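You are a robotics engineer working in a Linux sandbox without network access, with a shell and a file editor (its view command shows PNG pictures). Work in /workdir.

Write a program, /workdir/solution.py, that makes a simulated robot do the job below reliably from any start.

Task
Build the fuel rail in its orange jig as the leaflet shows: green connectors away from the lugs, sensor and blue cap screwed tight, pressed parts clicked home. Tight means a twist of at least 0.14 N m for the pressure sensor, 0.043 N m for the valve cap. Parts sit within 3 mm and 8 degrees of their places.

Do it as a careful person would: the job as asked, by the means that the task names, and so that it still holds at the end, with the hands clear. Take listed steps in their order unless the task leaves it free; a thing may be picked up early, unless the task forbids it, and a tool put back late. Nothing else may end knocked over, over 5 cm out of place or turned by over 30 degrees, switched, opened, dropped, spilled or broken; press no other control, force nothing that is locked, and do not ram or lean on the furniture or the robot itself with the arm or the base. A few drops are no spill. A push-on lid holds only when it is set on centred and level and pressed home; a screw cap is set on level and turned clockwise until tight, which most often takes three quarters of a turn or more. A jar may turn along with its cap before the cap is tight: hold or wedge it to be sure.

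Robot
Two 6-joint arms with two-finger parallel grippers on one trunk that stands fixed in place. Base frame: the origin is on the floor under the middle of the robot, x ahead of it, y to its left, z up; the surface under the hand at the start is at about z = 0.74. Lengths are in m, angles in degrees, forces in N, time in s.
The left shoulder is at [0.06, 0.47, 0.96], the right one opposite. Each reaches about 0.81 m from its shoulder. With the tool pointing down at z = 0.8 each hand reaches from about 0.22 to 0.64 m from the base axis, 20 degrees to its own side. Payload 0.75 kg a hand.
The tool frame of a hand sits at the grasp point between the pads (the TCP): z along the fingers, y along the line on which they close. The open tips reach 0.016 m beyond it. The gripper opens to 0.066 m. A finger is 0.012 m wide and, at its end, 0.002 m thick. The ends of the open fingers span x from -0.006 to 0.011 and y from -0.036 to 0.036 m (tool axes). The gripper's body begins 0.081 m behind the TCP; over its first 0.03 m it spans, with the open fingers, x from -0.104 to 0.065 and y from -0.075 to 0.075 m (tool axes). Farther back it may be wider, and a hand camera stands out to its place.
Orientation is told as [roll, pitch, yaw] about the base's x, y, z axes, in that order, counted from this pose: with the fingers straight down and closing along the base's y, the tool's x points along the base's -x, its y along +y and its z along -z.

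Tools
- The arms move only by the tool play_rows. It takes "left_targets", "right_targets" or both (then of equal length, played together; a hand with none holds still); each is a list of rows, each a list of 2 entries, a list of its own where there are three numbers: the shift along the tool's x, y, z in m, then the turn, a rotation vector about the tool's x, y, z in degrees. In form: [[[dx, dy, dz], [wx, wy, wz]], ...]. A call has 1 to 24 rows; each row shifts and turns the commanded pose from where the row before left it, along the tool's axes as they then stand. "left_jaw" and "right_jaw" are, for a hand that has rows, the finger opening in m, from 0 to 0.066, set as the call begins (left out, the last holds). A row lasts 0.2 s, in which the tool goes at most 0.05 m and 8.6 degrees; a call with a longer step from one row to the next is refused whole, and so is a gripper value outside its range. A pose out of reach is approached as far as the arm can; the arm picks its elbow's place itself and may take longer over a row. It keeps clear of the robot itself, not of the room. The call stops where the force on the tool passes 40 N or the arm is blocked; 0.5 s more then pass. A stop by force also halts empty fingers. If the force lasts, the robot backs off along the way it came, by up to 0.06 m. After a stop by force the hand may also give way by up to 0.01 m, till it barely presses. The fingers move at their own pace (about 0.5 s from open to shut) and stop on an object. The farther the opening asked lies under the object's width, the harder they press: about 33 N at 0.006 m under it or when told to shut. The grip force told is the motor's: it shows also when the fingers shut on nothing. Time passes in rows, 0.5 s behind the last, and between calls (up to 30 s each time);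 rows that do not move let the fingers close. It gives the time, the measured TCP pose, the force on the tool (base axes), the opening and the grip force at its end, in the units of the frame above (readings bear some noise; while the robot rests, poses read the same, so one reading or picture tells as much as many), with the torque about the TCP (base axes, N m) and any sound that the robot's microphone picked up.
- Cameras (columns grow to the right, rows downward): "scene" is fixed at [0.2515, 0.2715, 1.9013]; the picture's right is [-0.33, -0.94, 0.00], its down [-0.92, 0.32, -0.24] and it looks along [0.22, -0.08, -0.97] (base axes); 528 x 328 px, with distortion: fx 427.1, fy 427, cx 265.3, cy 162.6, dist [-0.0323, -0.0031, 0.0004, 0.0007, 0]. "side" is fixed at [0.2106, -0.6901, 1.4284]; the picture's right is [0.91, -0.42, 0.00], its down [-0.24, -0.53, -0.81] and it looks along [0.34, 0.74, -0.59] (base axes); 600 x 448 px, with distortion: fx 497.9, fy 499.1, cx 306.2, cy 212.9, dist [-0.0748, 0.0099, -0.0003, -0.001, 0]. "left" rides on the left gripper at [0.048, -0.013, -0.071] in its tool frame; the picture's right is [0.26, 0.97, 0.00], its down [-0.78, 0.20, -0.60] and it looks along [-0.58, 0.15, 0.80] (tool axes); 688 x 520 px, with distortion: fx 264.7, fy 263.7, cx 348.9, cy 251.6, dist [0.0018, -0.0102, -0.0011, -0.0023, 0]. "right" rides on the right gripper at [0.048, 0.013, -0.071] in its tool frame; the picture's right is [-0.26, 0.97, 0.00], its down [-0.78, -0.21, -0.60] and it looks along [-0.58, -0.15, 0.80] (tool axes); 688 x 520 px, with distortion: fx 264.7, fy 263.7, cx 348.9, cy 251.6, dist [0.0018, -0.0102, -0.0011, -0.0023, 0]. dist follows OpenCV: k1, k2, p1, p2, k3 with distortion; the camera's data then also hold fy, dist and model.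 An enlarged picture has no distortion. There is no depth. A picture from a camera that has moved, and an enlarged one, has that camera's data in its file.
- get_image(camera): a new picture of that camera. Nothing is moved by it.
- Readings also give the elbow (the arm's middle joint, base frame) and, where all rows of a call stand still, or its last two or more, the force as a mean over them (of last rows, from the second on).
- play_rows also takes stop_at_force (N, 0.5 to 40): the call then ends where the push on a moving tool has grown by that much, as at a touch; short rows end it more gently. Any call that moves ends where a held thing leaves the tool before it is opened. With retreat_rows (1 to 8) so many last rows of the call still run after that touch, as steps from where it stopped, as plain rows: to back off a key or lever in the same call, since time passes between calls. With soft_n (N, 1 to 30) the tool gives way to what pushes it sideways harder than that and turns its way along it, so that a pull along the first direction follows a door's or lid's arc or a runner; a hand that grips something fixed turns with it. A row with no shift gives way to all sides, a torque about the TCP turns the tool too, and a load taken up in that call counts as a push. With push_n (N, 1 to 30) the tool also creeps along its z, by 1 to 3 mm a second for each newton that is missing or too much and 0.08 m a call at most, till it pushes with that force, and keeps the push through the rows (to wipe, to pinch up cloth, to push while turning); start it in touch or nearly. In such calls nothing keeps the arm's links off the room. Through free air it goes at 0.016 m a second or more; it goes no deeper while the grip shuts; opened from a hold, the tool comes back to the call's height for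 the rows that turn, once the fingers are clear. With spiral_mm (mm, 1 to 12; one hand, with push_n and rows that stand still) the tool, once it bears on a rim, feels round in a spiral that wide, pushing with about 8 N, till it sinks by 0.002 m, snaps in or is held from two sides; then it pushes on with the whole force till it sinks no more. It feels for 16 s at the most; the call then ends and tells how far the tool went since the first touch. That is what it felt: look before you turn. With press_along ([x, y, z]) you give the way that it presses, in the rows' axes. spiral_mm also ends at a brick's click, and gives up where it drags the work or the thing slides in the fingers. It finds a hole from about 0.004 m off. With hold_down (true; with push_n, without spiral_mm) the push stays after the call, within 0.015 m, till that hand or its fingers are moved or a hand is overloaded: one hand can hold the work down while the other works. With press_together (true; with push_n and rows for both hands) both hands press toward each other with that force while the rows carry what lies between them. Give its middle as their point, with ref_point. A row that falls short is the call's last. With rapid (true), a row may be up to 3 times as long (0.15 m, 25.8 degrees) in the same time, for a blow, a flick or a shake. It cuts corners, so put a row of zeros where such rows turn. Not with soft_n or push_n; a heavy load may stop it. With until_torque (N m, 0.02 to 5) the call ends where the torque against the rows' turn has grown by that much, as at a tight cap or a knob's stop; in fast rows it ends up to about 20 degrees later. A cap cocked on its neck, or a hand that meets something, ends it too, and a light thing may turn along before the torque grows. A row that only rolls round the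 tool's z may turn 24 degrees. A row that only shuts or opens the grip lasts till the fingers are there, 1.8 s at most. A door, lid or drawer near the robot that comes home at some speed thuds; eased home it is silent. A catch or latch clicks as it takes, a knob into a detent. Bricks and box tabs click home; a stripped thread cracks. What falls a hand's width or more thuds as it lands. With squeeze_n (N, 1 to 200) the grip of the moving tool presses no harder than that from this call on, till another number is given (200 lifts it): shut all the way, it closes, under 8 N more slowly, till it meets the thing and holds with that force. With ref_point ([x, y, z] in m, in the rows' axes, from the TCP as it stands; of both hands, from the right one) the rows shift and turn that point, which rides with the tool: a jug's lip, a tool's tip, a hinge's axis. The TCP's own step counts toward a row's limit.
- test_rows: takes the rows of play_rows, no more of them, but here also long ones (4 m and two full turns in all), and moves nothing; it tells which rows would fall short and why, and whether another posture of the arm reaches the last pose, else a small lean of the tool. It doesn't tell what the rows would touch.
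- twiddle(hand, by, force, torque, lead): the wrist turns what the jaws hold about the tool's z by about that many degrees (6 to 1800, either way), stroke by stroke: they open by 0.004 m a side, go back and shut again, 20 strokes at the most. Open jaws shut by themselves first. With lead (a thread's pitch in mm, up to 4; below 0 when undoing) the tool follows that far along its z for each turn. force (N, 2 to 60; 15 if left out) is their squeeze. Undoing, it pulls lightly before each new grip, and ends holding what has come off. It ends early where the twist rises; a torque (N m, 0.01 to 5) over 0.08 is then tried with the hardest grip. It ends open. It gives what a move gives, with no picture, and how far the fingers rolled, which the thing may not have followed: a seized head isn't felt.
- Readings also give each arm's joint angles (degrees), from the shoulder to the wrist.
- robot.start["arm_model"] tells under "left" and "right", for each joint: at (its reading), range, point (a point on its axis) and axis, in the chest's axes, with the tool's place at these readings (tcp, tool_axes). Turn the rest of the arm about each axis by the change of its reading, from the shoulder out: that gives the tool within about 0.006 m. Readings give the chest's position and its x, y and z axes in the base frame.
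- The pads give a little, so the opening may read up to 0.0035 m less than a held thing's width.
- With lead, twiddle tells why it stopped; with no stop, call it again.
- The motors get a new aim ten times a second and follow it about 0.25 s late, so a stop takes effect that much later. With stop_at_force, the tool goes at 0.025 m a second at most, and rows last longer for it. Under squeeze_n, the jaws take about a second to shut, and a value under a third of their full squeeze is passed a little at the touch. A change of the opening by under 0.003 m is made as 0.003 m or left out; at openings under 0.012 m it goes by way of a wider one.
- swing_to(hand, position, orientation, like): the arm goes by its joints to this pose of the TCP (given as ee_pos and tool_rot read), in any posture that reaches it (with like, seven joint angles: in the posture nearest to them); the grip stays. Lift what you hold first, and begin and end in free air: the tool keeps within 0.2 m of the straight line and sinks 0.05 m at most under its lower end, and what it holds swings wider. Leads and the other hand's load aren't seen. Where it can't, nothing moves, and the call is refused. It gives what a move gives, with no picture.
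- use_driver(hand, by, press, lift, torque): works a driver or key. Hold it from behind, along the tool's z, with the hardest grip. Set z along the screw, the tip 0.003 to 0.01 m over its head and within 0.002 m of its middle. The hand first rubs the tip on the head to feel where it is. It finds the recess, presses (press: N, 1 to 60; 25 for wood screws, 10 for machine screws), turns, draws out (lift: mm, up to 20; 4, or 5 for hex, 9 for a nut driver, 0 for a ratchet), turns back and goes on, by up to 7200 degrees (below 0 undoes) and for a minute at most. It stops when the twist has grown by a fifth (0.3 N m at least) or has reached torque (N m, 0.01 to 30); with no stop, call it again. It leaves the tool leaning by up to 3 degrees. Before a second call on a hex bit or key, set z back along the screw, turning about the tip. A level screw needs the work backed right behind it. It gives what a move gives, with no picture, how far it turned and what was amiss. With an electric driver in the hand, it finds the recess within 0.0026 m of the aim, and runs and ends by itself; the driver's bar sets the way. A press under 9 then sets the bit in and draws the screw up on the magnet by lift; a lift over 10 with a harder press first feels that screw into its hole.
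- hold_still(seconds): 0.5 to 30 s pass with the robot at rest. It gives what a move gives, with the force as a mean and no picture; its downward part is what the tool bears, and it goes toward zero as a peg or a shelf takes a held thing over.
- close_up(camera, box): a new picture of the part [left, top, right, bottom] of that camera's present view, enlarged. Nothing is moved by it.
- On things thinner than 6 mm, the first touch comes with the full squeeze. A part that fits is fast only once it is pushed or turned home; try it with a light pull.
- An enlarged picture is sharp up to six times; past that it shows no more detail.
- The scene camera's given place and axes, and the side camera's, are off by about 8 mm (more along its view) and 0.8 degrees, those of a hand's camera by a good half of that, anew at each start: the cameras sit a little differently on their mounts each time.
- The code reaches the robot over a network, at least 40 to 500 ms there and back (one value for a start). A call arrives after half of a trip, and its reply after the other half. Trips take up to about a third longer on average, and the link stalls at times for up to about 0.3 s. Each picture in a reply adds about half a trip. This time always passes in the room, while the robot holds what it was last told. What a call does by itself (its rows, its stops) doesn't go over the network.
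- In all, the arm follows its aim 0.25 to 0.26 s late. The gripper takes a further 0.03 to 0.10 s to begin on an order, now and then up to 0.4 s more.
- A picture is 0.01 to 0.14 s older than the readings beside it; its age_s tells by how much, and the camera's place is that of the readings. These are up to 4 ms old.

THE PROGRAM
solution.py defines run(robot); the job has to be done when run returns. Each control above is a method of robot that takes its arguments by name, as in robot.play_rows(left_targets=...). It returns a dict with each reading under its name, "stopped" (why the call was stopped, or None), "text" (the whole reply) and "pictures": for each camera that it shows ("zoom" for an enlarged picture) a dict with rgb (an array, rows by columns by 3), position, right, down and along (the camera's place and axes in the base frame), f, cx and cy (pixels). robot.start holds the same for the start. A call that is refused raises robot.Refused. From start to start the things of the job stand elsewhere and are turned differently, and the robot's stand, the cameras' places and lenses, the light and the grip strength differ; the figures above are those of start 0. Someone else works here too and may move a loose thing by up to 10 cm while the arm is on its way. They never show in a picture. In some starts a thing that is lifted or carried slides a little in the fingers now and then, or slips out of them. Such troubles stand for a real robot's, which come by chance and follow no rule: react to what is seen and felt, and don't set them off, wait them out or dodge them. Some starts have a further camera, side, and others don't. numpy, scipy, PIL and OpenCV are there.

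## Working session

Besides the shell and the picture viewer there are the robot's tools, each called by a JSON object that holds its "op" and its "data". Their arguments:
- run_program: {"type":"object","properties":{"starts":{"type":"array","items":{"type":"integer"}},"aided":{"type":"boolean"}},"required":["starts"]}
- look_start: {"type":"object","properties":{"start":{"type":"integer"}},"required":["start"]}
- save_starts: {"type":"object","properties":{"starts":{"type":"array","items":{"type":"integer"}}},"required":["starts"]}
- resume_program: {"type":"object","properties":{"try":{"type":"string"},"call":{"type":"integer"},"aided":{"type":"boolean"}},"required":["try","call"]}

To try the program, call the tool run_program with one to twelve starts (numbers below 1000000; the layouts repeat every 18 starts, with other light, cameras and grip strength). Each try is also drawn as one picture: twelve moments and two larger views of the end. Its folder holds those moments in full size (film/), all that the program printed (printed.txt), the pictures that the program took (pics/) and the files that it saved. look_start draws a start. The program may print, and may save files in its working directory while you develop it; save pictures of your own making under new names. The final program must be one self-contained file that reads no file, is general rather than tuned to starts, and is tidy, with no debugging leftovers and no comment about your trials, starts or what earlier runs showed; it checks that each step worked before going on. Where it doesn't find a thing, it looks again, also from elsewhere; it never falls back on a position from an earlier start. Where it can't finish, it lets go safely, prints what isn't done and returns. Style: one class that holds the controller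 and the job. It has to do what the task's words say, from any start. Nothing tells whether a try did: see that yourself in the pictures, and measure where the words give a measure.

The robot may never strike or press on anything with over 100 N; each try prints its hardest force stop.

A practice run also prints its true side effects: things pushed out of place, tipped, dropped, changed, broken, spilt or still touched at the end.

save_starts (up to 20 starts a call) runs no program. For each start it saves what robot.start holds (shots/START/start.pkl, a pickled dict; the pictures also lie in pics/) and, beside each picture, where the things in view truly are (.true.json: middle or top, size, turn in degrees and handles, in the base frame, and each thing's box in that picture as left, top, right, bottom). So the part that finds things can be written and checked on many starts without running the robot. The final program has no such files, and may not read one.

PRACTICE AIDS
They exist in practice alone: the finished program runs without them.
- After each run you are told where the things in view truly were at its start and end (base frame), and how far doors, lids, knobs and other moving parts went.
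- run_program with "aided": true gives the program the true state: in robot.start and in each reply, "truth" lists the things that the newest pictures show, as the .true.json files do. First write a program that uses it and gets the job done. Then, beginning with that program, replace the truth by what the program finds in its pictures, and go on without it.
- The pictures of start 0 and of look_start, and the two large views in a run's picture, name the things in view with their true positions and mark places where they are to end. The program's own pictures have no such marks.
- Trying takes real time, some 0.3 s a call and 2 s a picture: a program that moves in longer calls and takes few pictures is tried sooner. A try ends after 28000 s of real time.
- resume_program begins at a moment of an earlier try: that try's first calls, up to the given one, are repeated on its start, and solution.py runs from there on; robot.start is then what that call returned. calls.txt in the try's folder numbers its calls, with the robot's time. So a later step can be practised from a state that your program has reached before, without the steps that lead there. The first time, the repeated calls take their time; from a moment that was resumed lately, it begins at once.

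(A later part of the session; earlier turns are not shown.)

{"op": "run_program", "data": {"starts": [157,158,159,160,161,162,166,167,168,170,171,172]}}

```text
start 157: the program ran to its end; ended at 2140 s after 989 calls; force stops 0; side effects: none; picture: runs/062_start157/film.png
truly, at the start (base frame, m): fuel rail middle [0.581, -0.111, 0.769], turned 80.0 degrees; cushion ring middle [0.556, 0.354, 0.745], turned 108.0 degrees; nozzle cap middle [0.329, 0.05, 0.749], turned 34.0 degrees; cushion ring middle [0.462, 0.193, 0.745], turned -94.0 degrees; nozzle cap middle [0.603, 0.271, 0.749], turned 86.0 degrees; cushion ring middle [0.356, 0.194, 0.745], turned -29.0 degrees; nozzle cap middle [0.53, 0.18, 0.749], turned 140.0 degrees; cushion ring middle [0.479, 0.256, 0.745], turned 130.0 degrees; nozzle cap middle [0.635, 0.183, 0.749], turned -46.0 degrees; fuel injector middle [0.39, -0.031, 0.75], turned -154.0 degrees; fuel injector middle [0.464, 0.196, 0.758], turned 94.0 degrees; fuel injector middle [0.31, 0.233, 0.748], turned 33.0 degrees; fuel injector middle [0.383, 0.334, 0.748], turned 115.0 degrees; pressure sensor middle [0.559, -0.556, 0.752], turned 66.0 degrees; pulse damper middle [0.494, -0.591, 0.756], turned 129.0 degrees; mounting bush middle [0.451, -0.479, 0.749], turned 2.0 degrees
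truly, at the end (base frame, m): fuel rail middle [0.468, -0.15, 0.795], turned -90.0 degrees; cushion ring middle [0.455, -0.011, 0.847], turned 102.0 degrees; nozzle cap middle [0.454, -0.011, 0.861], turned 49.0 degrees; cushion ring middle [0.455, -0.104, 0.847], turned -129.0 degrees; nozzle cap middle [0.455, -0.197, 0.861], turned 22.0 degrees; cushion ring middle [0.455, -0.197, 0.847], turned -60.0 degrees; nozzle cap middle [0.454, -0.104, 0.861], turned 144.0 degrees; cushion ring middle [0.455, -0.29, 0.847], turned 82.0 degrees; nozzle cap middle [0.455, -0.29, 0.861], turned -107.0 degrees; fuel injector middle [0.445, -0.29, 0.826], turned -90.0 degrees; fuel injector middle [0.445, -0.011, 0.826], turned -90.0 degrees; fuel injector middle [0.445, -0.104, 0.826], turned -90.0 degrees; fuel injector middle [0.445, -0.197, 0.826], turned -90.0 degrees; pressure sensor middle [0.455, -0.15, 0.808], turned 142.0 degrees; pulse damper middle [0.455, -0.243, 0.801], turned -44.0 degrees; mounting bush middle [0.481, -0.243, 0.779], turned -168.0 degrees
The fuel rail is built.

start 158: the program ran to its end; ended at 2050 s after 1018 calls; force stops 0; side effects: none; picture: runs/062_start158/film.png
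truly, at the start (base frame, m): fuel rail middle [0.638, -0.203, 0.769], turned -94.0 degrees; cushion ring middle [0.384, 0.18, 0.745], turned -18.0 degrees; nozzle cap middle [0.481, 0.243, 0.749], turned 131.0 degrees; cushion ring middle [0.624, 0.169, 0.745], turned -86.0 degrees; nozzle cap middle [0.601, 0.322, 0.749], turned 91.0 degrees; cushion ring middle [0.522, 0.034, 0.745], turned -59.0 degrees; nozzle cap middle [0.254, -0.096, 0.749], turned 140.0 degrees; cushion ring middle [0.55, 0.208, 0.745], turned -138.0 degrees; nozzle cap middle [0.331, -0.047, 0.749], turned 87.0 degrees; fuel injector middle [0.405, -0.078, 0.748], turned -82.0 degrees; fuel injector middle [0.391, -0.23, 0.748], turned -62.0 degrees; fuel injector middle [0.725, 0.227, 0.748], turned -143.0 degrees; fuel injector middle [0.534, -0.059, 0.756], turned -163.0 degrees; pressure sensor middle [0.49, -0.592, 0.752], turned -24.0 degrees; pulse damper middle [0.662, -0.436, 0.756], turned -94.0 degrees; mounting bush middle [0.44, -0.572, 0.749], turned 24.0 degrees
truly, at the end (base frame, m): fuel rail middle [0.518, -0.2, 0.795], turned -90.0 degrees; cushion ring middle [0.505, -0.153, 0.847], turned -52.0 degrees; nozzle cap middle [0.504, -0.154, 0.861], turned 23.0 degrees; cushion ring middle [0.505, -0.246, 0.847], turned -98.0 degrees; nozzle cap middle [0.505, -0.246, 0.861], turned 60.0 degrees; cushion ring middle [0.505, -0.339, 0.847], turned -74.0 degrees; nozzle cap middle [0.504, -0.339, 0.861], turned 141.0 degrees; cushion ring middle [0.505, -0.06, 0.847], turned -157.0 degrees; nozzle cap middle [0.505, -0.06, 0.861], turned 59.0 degrees; fuel injector middle [0.495, -0.153, 0.826], turned -90.0 degrees; fuel injector middle [0.495, -0.247, 0.826],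 turned -89.0 degrees; fuel injector middle [0.495, -0.339, 0.826], turned -90.0 degrees; fuel injector middle [0.495, -0.06, 0.826], turned -90.0 degrees; pressure sensor middle [0.505, -0.2, 0.808], turned 29.0 degrees; pulse damper middle [0.505, -0.293, 0.801], turned -79.0 degrees; mounting bush middle [0.531, -0.107, 0.779], turned -11.0 degrees
The fuel rail is built.

start 159: the program ran to its end; ended at 2192 s after 961 calls; force stops 0; side effects: none; picture: runs/062_start159/film.png
truly, at the start (base frame, m): fuel rail middle [0.617, 0.098, 0.769], turned -89.0 degrees; cushion ring middle [0.293, 0.447, 0.745], turned -150.0 degrees; nozzle cap middle [0.6, 0.48, 0.749], turned 71.0 degrees; cushion ring middle [0.503, 0.538, 0.745], turned -99.0 degrees; nozzle cap middle [0.594, 0.334, 0.749], turned -24.0 degrees; cushion ring middle [0.587, 0.593, 0.745], turned -10.0 degrees; nozzle cap middle [0.306, 0.491, 0.749], turned -63.0 degrees; cushion ring middle [0.692, 0.559, 0.745], turned -36.0 degrees; nozzle cap middle [0.316, 0.349, 0.749], turned 14.0 degrees; fuel injector middle [0.43, 0.347, 0.756], turned -21.0 degrees; fuel injector middle [0.516, 0.348, 0.755], turned -17.0 degrees; fuel injector middle [0.677, 0.517, 0.748], turned -60.0 degrees; fuel injector middle [0.517, 0.199, 0.755], turned 3.0 degrees; pressure sensor middle [0.375, -0.124, 0.752], turned 149.0 degrees; pulse damper middle [0.657, -0.217, 0.756], turned -116.0 degrees; mounting bush middle [0.416, 0.158, 0.757], turned 56.0 degrees
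truly, at the end (base frame, m): fuel rail middle [0.468, 0.15, 0.795], turned -90.0 degrees; cushion ring middle [0.455, 0.105, 0.847], turned 123.0 degrees; nozzle cap middle [0.455, 0.104, 0.861], turned 70.0 degrees; cushion ring middle [0.455, 0.197, 0.847], turned -86.0 degrees; nozzle cap middle [0.455, 0.29, 0.861], turned -24.0 degrees; cushion ring middle [0.456, 0.29, 0.847], turned -16.0 degrees; nozzle cap middle [0.455, 0.011, 0.861], turned 162.0 degrees; cushion ring middle [0.455, 0.011, 0.847], turned 35.0 degrees; nozzle cap middle [0.455, 0.197, 0.861], turned -13.0 degrees; fuel injector middle [0.445, 0.197, 0.826], turned -90.0 degrees; fuel injector middle [0.446, 0.29, 0.826], turned -89.0 degrees; fuel injector middle [0.445, 0.104, 0.826], turned -90.0 degrees; fuel injector middle [0.445, 0.011, 0.826], turned -89.0 degrees; pressure sensor middle [0.455, 0.15, 0.808], turned -177.0 degrees; pulse damper middle [0.455, 0.057, 0.801], turned -131.0 degrees; mounting bush middle [0.481, 0.057, 0.779], turned -58.0 degrees
The fuel rail is built.

start 160: the program ran to its end; ended at 1718 s after 867 calls; force stops 1, the hardest at 40 N; side effects: none; picture: runs/062_start160/film.png
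truly, at the start (base frame, m): fuel rail middle [0.608, -0.188, 0.769], turned -88.0 degrees; cushion ring middle [0.669, 0.199, 0.745], turned -151.0 degrees; nozzle cap middle [0.551, 0.028, 0.749], turned -4.0 degrees; cushion ring middle [0.375, 0.163, 0.745], turned 105.0 degrees; nozzle cap middle [0.288, 0.213, 0.749], turned 156.0 degrees; cushion ring middle [0.53, -0.104, 0.745], turned 89.0 degrees; nozzle cap middle [0.433, 0.033, 0.749], turned 139.0 degrees; cushion ring middle [0.437, 0.173, 0.745], turned -125.0 degrees; nozzle cap middle [0.408, -0.033, 0.749], turned 18.0 degrees; fuel injector middle [0.688, 0.107, 0.748], turned -15.0 degrees; fuel injector middle [0.613, 0.154, 0.748], turned 103.0 degrees; fuel injector middle [0.496, -0.23, 0.756], turned -80.0 degrees; fuel injector middle [0.356, -0.143, 0.748], turned -178.0 degrees; pressure sensor middle [0.572, -0.556, 0.752], turned -16.0 degrees; pulse damper middle [0.631, -0.576, 0.756], turned 58.0 degrees; mounting bush middle [0.554, -0.443, 0.749], turned -11.0 degrees
truly, at the end (base frame, m): fuel rail middle [0.468, -0.2, 0.795], turned -90.0 degrees; cushion ring middle [0.318, -0.13, 0.745], turned 156.0 degrees; nozzle cap middle [0.551, 0.028, 0.749], turned -4.0 degrees; cushion ring middle [0.375, 0.163, 0.745], turned 105.0 degrees; nozzle cap middle [0.288, 0.213, 0.749], turned 156.0 degrees; cushion ring middle [0.53, -0.104, 0.745], turned 89.0 degrees; nozzle cap middle [0.433, 0.033, 0.749], turned 139.0 degrees; cushion ring middle [0.437, 0.173, 0.745], turned -125.0 degrees; nozzle cap middle [0.408, -0.033, 0.749], turned 18.0 degrees; fuel injector middle [0.715, 0.109, 0.748], turned -30.0 degrees; fuel injector middle [0.445, -0.154, 0.826], turned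 -91.0 degrees; fuel injector middle [0.446, -0.061, 0.826], turned -90.0 degrees; fuel injector middle [0.445, -0.247, 0.826], turned -90.0 degrees; pressure sensor middle [0.455, -0.2, 0.808], turned -42.0 degrees; pulse damper middle [0.455, -0.293, 0.801], turned 133.0 degrees; mounting bush middle [0.481, -0.107, 0.779], turned 158.0 degrees
Not done: injector, ring, ring, ring, ring, nozzle cap, nozzle cap, nozzle cap, nozzle cap.

start 161: the program ran to its end; ended at 2144 s after 1027 calls; force stops 0; side effects: none; picture: runs/062_start161/film.png
truly, at the start (base frame, m): fuel rail middle [0.577, -0.203, 0.769], turned -90.0 degrees; cushion ring middle [0.685, 0.115, 0.745], turned 50.0 degrees; nozzle cap middle [0.26, 0.094, 0.749], turned -35.0 degrees; cushion ring middle [0.63, 0.05, 0.745], turned 94.0 degrees; nozzle cap middle [0.617, 0.093, 0.749], turned 5.0 degrees; cushion ring middle [0.306, -0.116, 0.745], turned 105.0 degrees; nozzle cap middle [0.337, 0.234, 0.749], turned 55.0 degrees; cushion ring middle [0.574, 0.348, 0.745], turned 130.0 degrees; nozzle cap middle [0.294, 0.267, 0.749], turned 42.0 degrees; fuel injector middle [0.637, 0.183, 0.751], turned 96.0 degrees; fuel injector middle [0.626, 0.38, 0.748], turned -8.0 degrees; fuel injector middle [0.519, 0.03, 0.756], turned 54.0 degrees; fuel injector middle [0.531, 0.271, 0.748], turned 104.0 degrees; pressure sensor middle [0.591, -0.499, 0.752], turned -72.0 degrees; pulse damper middle [0.407, -0.303, 0.756], turned -140.0 degrees; mounting bush middle [0.473, -0.573, 0.749], turned 139.0 degrees
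truly, at the end (base frame, m): fuel rail middle [0.468, -0.151, 0.795], turned -90.0 degrees; cushion ring middle [0.455, -0.197, 0.847], turned -2.0 degrees; nozzle cap middle [0.454, -0.012, 0.861], turned -81.0 degrees; cushion ring middle [0.455, -0.29, 0.847], turned 58.0 degrees; nozzle cap middle [0.455, -0.105, 0.861], turned -26.0 degrees; cushion ring middle [0.455, -0.011, 0.847], turned 117.0 degrees; nozzle cap middle [0.455, -0.291, 0.861], turned 21.0 degrees; cushion ring middle [0.455, -0.104, 0.847], turned 111.0 degrees; nozzle cap middle [0.455, -0.197, 0.861], turned -29.0 degrees; fuel injector middle [0.445, -0.197, 0.826], turned -90.0 degrees; fuel injector middle [0.445, -0.011, 0.826], turned -90.0 degrees; fuel injector middle [0.445, -0.29, 0.826], turned -90.0 degrees; fuel injector middle [0.445, -0.104, 0.826], turned -90.0 degrees; pressure sensor middle [0.455, -0.151, 0.808], turned -163.0 degrees; pulse damper middle [0.455, -0.244, 0.801], turned -138.0 degrees; mounting bush middle [0.481, -0.058, 0.779], turned -166.0 degrees
The fuel rail is built.

start 162: the program ran to its end; ended at 1943 s after 952 calls; force stops 0; side effects: none; picture: runs/062_start162/film.png
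truly, at the start (base frame, m): fuel rail middle [0.651, 0.078, 0.769], turned -92.0 degrees; cushion ring middle [0.419, 0.633, 0.745], turned -69.0 degrees; nozzle cap middle [0.299, 0.193, 0.749], turned 174.0 degrees; cushion ring middle [0.304, 0.501, 0.745], turned -59.0 degrees; nozzle cap middle [0.716, 0.389, 0.749], turned -104.0 degrees; cushion ring middle [0.407, 0.38, 0.745], turned 162.0 degrees; nozzle cap middle [0.467, 0.475, 0.749], turned -146.0 degrees; cushion ring middle [0.359, 0.268, 0.745], turned 109.0 degrees; nozzle cap middle [0.678, 0.458, 0.749], turned 116.0 degrees; fuel injector middle [0.4, 0.185, 0.748], turned 147.0 degrees; fuel injector middle [0.495, 0.054, 0.756], turned 116.0 degrees; fuel injector middle [0.598, 0.461, 0.748], turned 35.0 degrees; fuel injector middle [0.419, 0.126, 0.748], turned -84.0 degrees; pressure sensor middle [0.621, -0.342, 0.752], turned -95.0 degrees; pulse damper middle [0.577, 0.14, 0.756], turned -104.0 degrees; mounting bush middle [0.612, -0.294, 0.749], turned -178.0 degrees
truly, at the end (base frame, m): fuel rail middle [0.519, 0.1, 0.795], turned -90.0 degrees; cushion ring middle [0.506, 0.147, 0.847], turned -63.0 degrees; nozzle cap middle [0.505, 0.24, 0.861], turned -141.0 degrees; cushion ring middle [0.506, 0.054, 0.847], turned -158.0 degrees; nozzle cap middle [0.505, -0.04, 0.861], turned -149.0 degrees; cushion ring middle [0.506, 0.24, 0.847], turned 165.0 degrees; nozzle cap middle [0.505, 0.147, 0.861], turned -131.0 degrees; cushion ring middle [0.505, -0.039, 0.847], turned 52.0 degrees; nozzle cap middle [0.506, 0.054, 0.861], turned 72.0 degrees; fuel injector middle [0.496, 0.054, 0.826], turned -91.0 degrees; fuel injector middle [0.496, 0.24, 0.826], turned -90.0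 degrees; fuel injector middle [0.496, 0.147, 0.826], turned -90.0 degrees; fuel injector middle [0.496, -0.039, 0.826], turned -89.0 degrees; pressure sensor middle [0.505, 0.1, 0.808], turned -29.0 degrees; pulse damper middle [0.505, 0.007, 0.801], turned -74.0 degrees; mounting bush middle [0.531, 0.007, 0.779], turned -149.0 degrees
The fuel rail is built.

start 166: the program ran to its end; ended at 1894 s after 923 calls; force stops 0; side effects: none; picture: runs/062_start166/film.png
truly, at the start (base frame, m): fuel rail middle [0.589, -0.15, 0.769], turned -90.0 degrees; cushion ring middle [0.614, 0.252, 0.745], turned -27.0 degrees; nozzle cap middle [0.392, 0.042, 0.749], turned -83.0 degrees; cushion ring middle [0.441, 0.302, 0.745], turned -33.0 degrees; nozzle cap middle [0.53, 0.056, 0.749], turned -133.0 degrees; cushion ring middle [0.534, -0.203, 0.745], turned 10.0 degrees; nozzle cap middle [0.341, -0.085, 0.749], turned 35.0 degrees; cushion ring middle [0.68, 0.161, 0.745], turned 154.0 degrees; nozzle cap middle [0.278, 0.078, 0.749], turned 150.0 degrees; fuel injector middle [0.442, 0.06, 0.759], turned 87.0 degrees; fuel injector middle [0.689, 0.31, 0.748], turned -67.0 degrees; fuel injector middle [0.511, 0.279, 0.748], turned 56.0 degrees; fuel injector middle [0.675, 0.136, 0.748], turned 25.0 degrees; pressure sensor middle [0.491, -0.322, 0.76], turned -10.0 degrees; pulse damper middle [0.66, -0.423, 0.756], turned 160.0 degrees; mounting bush middle [0.448, -0.55, 0.749], turned 71.0 degrees
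truly, at the end (base frame, m): fuel rail middle [0.468, -0.15, 0.795], turned -90.0 degrees; cushion ring middle [0.455, -0.197, 0.847], turned -85.0 degrees; nozzle cap middle [0.455, -0.197, 0.861], turned -69.0 degrees; cushion ring middle [0.455, -0.104, 0.847], turned -80.0 degrees; nozzle cap middle [0.454, -0.29, 0.861], turned -153.0 degrees; cushion ring middle [0.455, -0.011, 0.847], turned -69.0 degrees; nozzle cap middle [0.454, -0.011, 0.861], turned 19.0 degrees; cushion ring middle [0.455, -0.29, 0.847], turned 84.0 degrees; nozzle cap middle [0.455, -0.104, 0.861], turned 110.0 degrees; fuel injector middle [0.445, -0.104, 0.826], turned -90.0 degrees; fuel injector middle [0.445, -0.197, 0.826], turned -90.0 degrees; fuel injector middle [0.445, -0.011, 0.826], turned -90.0 degrees; fuel injector middle [0.445, -0.29, 0.826], turned -91.0 degrees; pressure sensor middle [0.455, -0.15, 0.808], turned 99.0 degrees; pulse damper middle [0.455, -0.243, 0.801], turned -169.0 degrees; mounting bush middle [0.481, -0.057, 0.779], turned 168.0 degrees
The fuel rail is built.

start 167: the program ran to its end; ended at 1884 s after 952 calls; force stops 0; side effects: none; picture: runs/062_start167/film.png
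truly, at the start (base frame, m): fuel rail middle [0.66, 0.145, 0.769], turned -89.0 degrees; cushion ring middle [0.346, 0.193, 0.745], turned 117.0 degrees; nozzle cap middle [0.361, 0.453, 0.749], turned 93.0 degrees; cushion ring middle [0.284, 0.482, 0.745], turned 124.0 degrees; nozzle cap middle [0.427, 0.256, 0.749], turned -19.0 degrees; cushion ring middle [0.574, 0.038, 0.745], turned 4.0 degrees; nozzle cap middle [0.602, 0.254, 0.749], turned -172.0 degrees; cushion ring middle [0.378, 0.522, 0.745], turned 110.0 degrees; nozzle cap middle [0.526, 0.34, 0.749], turned -120.0 degrees; fuel injector middle [0.615, 0.446, 0.748], turned 127.0 degrees; fuel injector middle [0.613, 0.497, 0.748], turned -67.0 degrees; fuel injector middle [0.701, 0.544, 0.748], turned -60.0 degrees; fuel injector middle [0.699, 0.404, 0.751], turned 28.0 degrees; pressure sensor middle [0.41, 0.036, 0.752], turned -100.0 degrees; pulse damper middle [0.553, -0.059, 0.764], turned 43.0 degrees; mounting bush middle [0.421, -0.111, 0.749], turned 61.0 degrees
truly, at the end (base frame, m): fuel rail middle [0.518, 0.1, 0.795], turned -90.0 degrees; cushion ring middle [0.505, 0.147, 0.847], turned 178.0 degrees; nozzle cap middle [0.505, 0.147, 0.861], turned 139.0 degrees; cushion ring middle [0.505, 0.053, 0.847], turned -26.0 degrees; nozzle cap middle [0.505, -0.039, 0.861], turned -79.0 degrees; cushion ring middle [0.505, -0.039, 0.847], turned 3.0 degrees; nozzle cap middle [0.505, 0.054, 0.861], turned -157.0 degrees; cushion ring middle [0.506, 0.24, 0.847], turned 87.0 degrees; nozzle cap middle [0.505, 0.24, 0.861], turned -120.0 degrees; fuel injector middle [0.495, 0.147, 0.826], turned -90.0 degrees; fuel injector middle [0.495, 0.24, 0.826], turned -89.0 degrees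; fuel injector middle [0.495, 0.054, 0.826], turned -90.0 degrees; fuel injector middle [0.495, -0.039, 0.826], turned -90.0 degrees; pressure sensor middle [0.505, 0.1, 0.808], turned -179.0 degrees; pulse damper middle [0.505, 0.007, 0.801], turned 59.0 degrees; mounting bush middle [0.531, 0.193, 0.779], turned -8.0 degrees
The fuel rail is built.

start 168: the program ran to its end; ended at 2086 s after 913 calls; force stops 0; side effects: none; picture: runs/062_start168/film.png
truly, at the start (base frame, m): fuel rail middle [0.595, -0.223, 0.769], turned -93.0 degrees; cushion ring middle [0.323, -0.197, 0.745], turned -93.0 degrees; nozzle cap middle [0.65, 0.071, 0.749], turned -86.0 degrees; cushion ring middle [0.329, 0.163, 0.745], turned -36.0 degrees; nozzle cap middle [0.699, 0.193, 0.749], turned -117.0 degrees; cushion ring middle [0.272, 0.307, 0.745], turned 96.0 degrees; nozzle cap middle [0.523, 0.081, 0.749], turned -4.0 degrees; cushion ring middle [0.296, -0.072, 0.745], turned -48.0 degrees; nozzle cap middle [0.397, 0.198, 0.749], turned 85.0 degrees; fuel injector middle [0.485, -0.099, 0.756], turned 85.0 degrees; fuel injector middle [0.334, -0.207, 0.748], turned -167.0 degrees; fuel injector middle [0.425, 0.35, 0.748], turned 74.0 degrees; fuel injector middle [0.565, 0.345, 0.748], turned 162.0 degrees; pressure sensor middle [0.462, -0.496, 0.752], turned 61.0 degrees; pulse damper middle [0.402, -0.389, 0.756], turned 166.0 degrees; mounting bush middle [0.527, -0.481, 0.749], turned -128.0 degrees
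truly, at the end (base frame, m): fuel rail middle [0.468, -0.15, 0.795], turned -90.0 degrees; cushion ring middle [0.456, -0.104, 0.847], turned -111.0 degrees; nozzle cap middle [0.455, -0.29, 0.861], turned -146.0 degrees; cushion ring middle [0.455, -0.196, 0.847], turned -34.0 degrees; nozzle cap middle [0.455, -0.197, 0.861], turned 154.0 degrees; cushion ring middle [0.455, -0.29, 0.847], turned 90.0 degrees; nozzle cap middle [0.455, -0.011, 0.861], turned -4.0 degrees; cushion ring middle [0.455, -0.011, 0.847], turned -63.0 degrees; nozzle cap middle [0.455, -0.104, 0.861], turned 9.0 degrees; fuel injector middle [0.446, -0.011, 0.826], turned -90.0 degrees; fuel injector middle [0.445, -0.29, 0.826], turned -90.0 degrees; fuel injector middle [0.445, -0.197, 0.826], turned -90.0 degrees; fuel injector middle [0.445, -0.104, 0.826], turned -90.0 degrees; pressure sensor middle [0.455, -0.15, 0.808], turned 151.0 degrees; pulse damper middle [0.455, -0.243, 0.801], turned 166.0 degrees; mounting bush middle [0.481, -0.057, 0.779], turned 103.0 degrees
The fuel rail is built.

start 170: the program ran to its end; ended at 2114 s after 1000 calls; force stops 0; side effects: none; picture: runs/062_start170/film.png
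truly, at the start (base frame, m): fuel rail middle [0.588, 0.05, 0.769], turned -90.0 degrees; cushion ring middle [0.35, 0.344, 0.745], turned -51.0 degrees; nozzle cap middle [0.551, 0.533, 0.749], turned -102.0 degrees; cushion ring middle [0.348, 0.504, 0.745], turned -22.0 degrees; nozzle cap middle [0.531, 0.123, 0.749], turned 22.0 degrees; cushion ring middle [0.77, 0.387, 0.745], turned 81.0 degrees; nozzle cap middle [0.571, 0.389, 0.749], turned -117.0 degrees; cushion ring middle [0.71, 0.283, 0.745], turned -121.0 degrees; nozzle cap middle [0.671, 0.36, 0.749], turned 66.0 degrees; fuel injector middle [0.355, 0.25, 0.748], turned 154.0 degrees; fuel injector middle [0.515, 0.0, 0.756], turned 2.0 degrees; fuel injector middle [0.354, 0.443, 0.748], turned 3.0 degrees; fuel injector middle [0.625, 0.263, 0.748], turned -13.0 degrees; pressure sensor middle [0.329, -0.043, 0.752], turned 166.0 degrees; pulse damper middle [0.359, -0.168, 0.756], turned -88.0 degrees; mounting bush middle [0.448, -0.076, 0.757], turned -134.0 degrees
truly, at the end (base frame, m): fuel rail middle [0.469, 0.05, 0.795], turned -90.0 degrees; cushion ring middle [0.455, 0.097, 0.847], turned 0.0 degrees; nozzle cap middle [0.456, 0.097, 0.861], turned 154.0 degrees; cushion ring middle [0.455, 0.189, 0.847], turned -14.0 degrees; nozzle cap middle [0.455, -0.09, 0.861], turned -10.0 degrees; cushion ring middle [0.455, -0.09, 0.847], turned 33.0 degrees; nozzle cap middle [0.455, 0.19, 0.861], turned -116.0 degrees; cushion ring middle [0.455, 0.004, 0.847], turned -168.0 degrees; nozzle cap middle [0.455, 0.004, 0.861], turned 28.0 degrees; fuel injector middle [0.445, 0.004, 0.826], turned -92.0 degrees; fuel injector middle [0.446, 0.19, 0.826], turned -90.0 degrees;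 fuel injector middle [0.446, 0.097, 0.826], turned -91.0 degrees; fuel injector middle [0.445, -0.089, 0.826], turned -89.0 degrees; pressure sensor middle [0.455, 0.05, 0.808], turned -178.0 degrees; pulse damper middle [0.455, -0.043, 0.801], turned -87.0 degrees; mounting bush middle [0.481, 0.143, 0.779], turned -171.0 degrees
The fuel rail is built.

start 171: the program ran to its end; ended at 1810 s after 652 calls; force stops 0; side effects: none; picture: runs/062_start171/film.png
truly, at the start (base frame, m): fuel rail middle [0.628, 0.07, 0.769], turned -100.0 degrees; cushion ring middle [0.374, 0.533, 0.745], turned -67.0 degrees; nozzle cap middle [0.329, 0.337, 0.749], turned -116.0 degrees; cushion ring middle [0.758, 0.55, 0.745], turned -1.0 degrees; nozzle cap middle [0.305, 0.3, 0.749], turned 164.0 degrees; cushion ring middle [0.681, 0.596, 0.745], turned -180.0 degrees; nozzle cap middle [0.326, 0.412, 0.749], turned 170.0 degrees; cushion ring middle [0.34, 0.16, 0.745], turned 161.0 degrees; nozzle cap middle [0.414, 0.34, 0.749], turned 99.0 degrees; fuel injector middle [0.683, 0.338, 0.748], turned -60.0 degrees; fuel injector middle [0.488, 0.155, 0.756], turned 73.0 degrees; fuel injector middle [0.713, 0.477, 0.748], turned -40.0 degrees; fuel injector middle [0.296, 0.46, 0.748], turned 165.0 degrees; pressure sensor middle [0.522, -0.029, 0.76], turned 95.0 degrees; pulse damper middle [0.603, -0.147, 0.756], turned -161.0 degrees; mounting bush middle [0.708, -0.196, 0.749], turned 57.0 degrees
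truly, at the end (base frame, m): fuel rail middle [0.519, 0.1, 0.795], turned -90.0 degrees; cushion ring middle [0.374, 0.533, 0.745], turned -67.0 degrees; nozzle cap middle [0.329, 0.337, 0.749], turned -116.0 degrees; cushion ring middle [0.758, 0.55, 0.745], turned -1.0 degrees; nozzle cap middle [0.305, 0.3, 0.749], turned 164.0 degrees; cushion ring middle [0.681, 0.596, 0.745], turned -180.0 degrees; nozzle cap middle [0.326, 0.412, 0.749], turned 170.0 degrees; cushion ring middle [0.34, 0.16, 0.745], turned 161.0 degrees; nozzle cap middle [0.414, 0.34, 0.749], turned 99.0 degrees; fuel injector middle [0.683, 0.338, 0.748], turned -60.0 degrees; fuel injector middle [0.401, 0.092, 0.748], turned 52.0 degrees; fuel injector middle [0.713, 0.477, 0.748], turned -40.0 degrees; fuel injector middle [0.296, 0.46, 0.748], turned 165.0 degrees; pressure sensor middle [0.505, 0.1, 0.808], turned -180.0 degrees; pulse damper middle [0.505, 0.007, 0.801], turned -19.0 degrees; mounting bush middle [0.549, -0.016, 0.757], turned 97.0 degrees
Not done: bush, injector, injector, injector, injector, ring, ring, ring, ring, nozzle cap, nozzle cap, nozzle cap, nozzle cap.

start 172: the program ran to its end; ended at 2296 s after 1154 calls; force stops 0; side effects: none; picture: runs/062_start172/film.png
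truly, at the start (base frame, m): fuel rail middle [0.652, -0.174, 0.769], turned 91.0 degrees; cushion ring middle [0.504, 0.037, 0.745], turned -158.0 degrees; nozzle cap middle [0.623, 0.048, 0.749], turned 44.0 degrees; cushion ring middle [0.353, 0.13, 0.745], turned -41.0 degrees; nozzle cap middle [0.547, 0.052, 0.749], turned 83.0 degrees; cushion ring middle [0.488, 0.156, 0.745], turned -31.0 degrees; nozzle cap middle [0.604, 0.207, 0.749], turned 102.0 degrees; cushion ring middle [0.562, 0.175, 0.745], turned -149.0 degrees; nozzle cap middle [0.51, 0.2, 0.749], turned 151.0 degrees; fuel injector middle [0.721, 0.273, 0.748], turned 28.0 degrees; fuel injector middle [0.474, -0.139, 0.756], turned -150.0 degrees; fuel injector middle [0.406, -0.001, 0.748], turned -52.0 degrees; fuel injector middle [0.324, 0.137, 0.753], turned 123.0 degrees; pressure sensor middle [0.513, -0.329, 0.76], turned 81.0 degrees; pulse damper middle [0.52, -0.263, 0.764], turned -66.0 degrees; mounting bush middle [0.606, -0.332, 0.749], turned 97.0 degrees
truly, at the end (base frame, m): fuel rail middle [0.518, -0.2, 0.795], turned -90.0 degrees; cushion ring middle [0.505, -0.339, 0.847], turned 175.0 degrees; nozzle cap middle [0.363, -0.192, 0.749], turned -90.0 degrees; cushion ring middle [0.505, -0.06, 0.847], turned -72.0 degrees; nozzle cap middle [0.504, -0.247, 0.861], turned 52.0 degrees; cushion ring middle [0.505, -0.153, 0.847], turned -122.0 degrees; nozzle cap middle [0.504, -0.153, 0.861], turned -33.0 degrees; cushion ring middle [0.505, -0.246, 0.847], turned 163.0 degrees; nozzle cap middle [0.505, -0.061, 0.861], turned 92.0 degrees; fuel injector middle [0.495, -0.339, 0.826], turned -90.0 degrees; fuel injector middle [0.495, -0.154, 0.826], turned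 -90.0 degrees; fuel injector middle [0.495, -0.06, 0.826], turned -90.0 degrees; fuel injector middle [0.495, -0.247, 0.826], turned -89.0 degrees; pressure sensor middle [0.505, -0.2, 0.808], turned 82.0 degrees; pulse damper middle [0.505, -0.293, 0.801], turned -52.0 degrees; mounting bush middle [0.531, -0.107, 0.779], turned -153.0 degrees
Not done: nozzle cap.
```

```bash
cd /workdir; for d in runs/062_*; do echo "== $d $(tail -1 $d/printed.txt | cut -c1-60)"; grep -E "Traceback|Error|FAILED|LOST|REFIT|PRESS|STAND UP|its limit|LOWER|heard: [^s]|missing \['|SHOVE " $d/log.txt | sed 's/ t=[0-9]* cpu=[0-9]*//' | cut -c1-90 | head -12; done
```

```text
== runs/062_start157 The fuel rail is built.
#187 LOST damper
#346 LOST sensor
== runs/062_start158 The fuel rail is built.
#121 SHOVE injector [-106.6   49.6   16.8] room inf
#131 LOST injector
#186 LOST inlet cap
#436   close_on left w 9.8 end 1 lean 90 open 19.1 FAILED q [57. 50. 61.  4. 69. 21.]
#439 LOST bush
#753 PRESS ring [ 16.8 -17.5  51.6] [-0.6  0.8 17.4]
== runs/062_start159 The fuel rail is built.
#393 REFIT sensor
#593   close_on right w 16.7 end 1 lean -90 open 22.4 FAILED q [64. 57. 47.  0. 75. -0.]
== runs/062_start160 Not done: injector, ring, ring, ring, ring, nozzle cap, nozz
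#286 LOST sensor
#446 LOST bush
#459   close_on left w 9.8 end 1 lean 90 open 18.5 FAILED q [30. 33. 95. -6. 55.  9.]
#503   close_on right w 9.8 end 1 lean -80 open 18.9 FAILED q [ 2. 55. 53. -2. 63. 33.]
#601   close_on left w 16.7 end 1 lean 110 open 22.4 FAILED q [ 35.  49.  68. -13.  41.  5
#717   close_on left w 21.0 end 0 lean 35 open 26.7 FAILED q [ 24.  53.  65.   3.  29. -13
   #739 play_rows: stopped in row 6 (left hand): the force on the tool passed its limit at
#742   close_on left w 16.7 end 1 lean -90 open 23.0 FAILED q [ 34.  58.  60. -38.  26. 13
#751   close_on left w 16.7 end 1 lean 90 open 22.8 FAILED q [ 33.  59.  59. -29.  22. -59
#762 SHOVE injector [-334.8  258.9    7.1] room inf
#770 SHOVE injector [-335.3  256.4    9.5] room inf
#778 LOST injector
== runs/062_start161 The fuel rail is built.
#468   close_on left w 9.8 end 1 lean 90 open 19.0 FAILED q [64. 44. 74. -2. 63. 30.]
#768 PRESS ring [20.8  1.4 53.1] [-1.7 -0.6 15.6]
#791   close_on left w 21.0 end 0 lean 40 open 25.2 FAILED q [ 43.  59.  53. -32.  35.  45
== runs/062_start162 The fuel rail is built.
#471 STAND UP [-20.9   0.2  53. ] [ 2.7 -0.5  4.9]
#482 PRESS bush [-0. -0. 57.] [0.5 0.1 0.8]
#561 LOST injector
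== runs/062_start166 The fuel rail is built.
#276 LOST sensor
== runs/062_start167 The fuel rail is built.
#489 STAND UP [-24.2  -0.5  51.6] [ 2.9 -0.4  5.2]
#498 PRESS bush [-0.1  0.1 57. ] [-0.3 -0.3  0.8]
== runs/062_start168 The fuel rail is built.
== runs/062_start170 The fuel rail is built.
#166 LOST inlet cap
#326 REFIT valve cap
#827 PRESS ring [-13.5 -12.9  53.9] [ 0.4  0.6 17.4]
== runs/062_start171 Not done: bush, injector, injector, injector, injector, ring
#490 STAND UP [-25.5   0.1  51. ] [3.8 0.1 3.6]
#501 LOST bush
#520 SHOVE bush [114.9  54.   17.7] room inf
#530 SHOVE bush [115.4  53.7  17.8] room inf
#540 SHOVE bush [114.9  53.6  18.1] room inf
#550 SHOVE bush [115.1  54.6  18.2] room inf
#560 SHOVE bush [115.   54.2  18.1] room inf
#570 SHOVE bush [115.3  54.1  18.1] room inf
#580 SHOVE bush [115.2  54.1  18.1] room inf
#590 SHOVE bush [115.1  54.2  18.2] room inf
#600 SHOVE bush [115.   54.4  18.1] room inf
#610 SHOVE bush [115.   54.3  17.8] room inf
== runs/062_start172 Not done: nozzle cap.
#136 LOST sensor
#439 LOST bush
#1010 PRESS nozzle cap [-0.1  0.4 57. ] [-1.4 -0.6 11.3]
#1020 PRESS nozzle cap [ 0.1 -0.1 57. ] [-0.8 -1.7 12.5]
#1030 REFIT nozzle cap
#1145 checkpoint nozzle cap FAILED
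```

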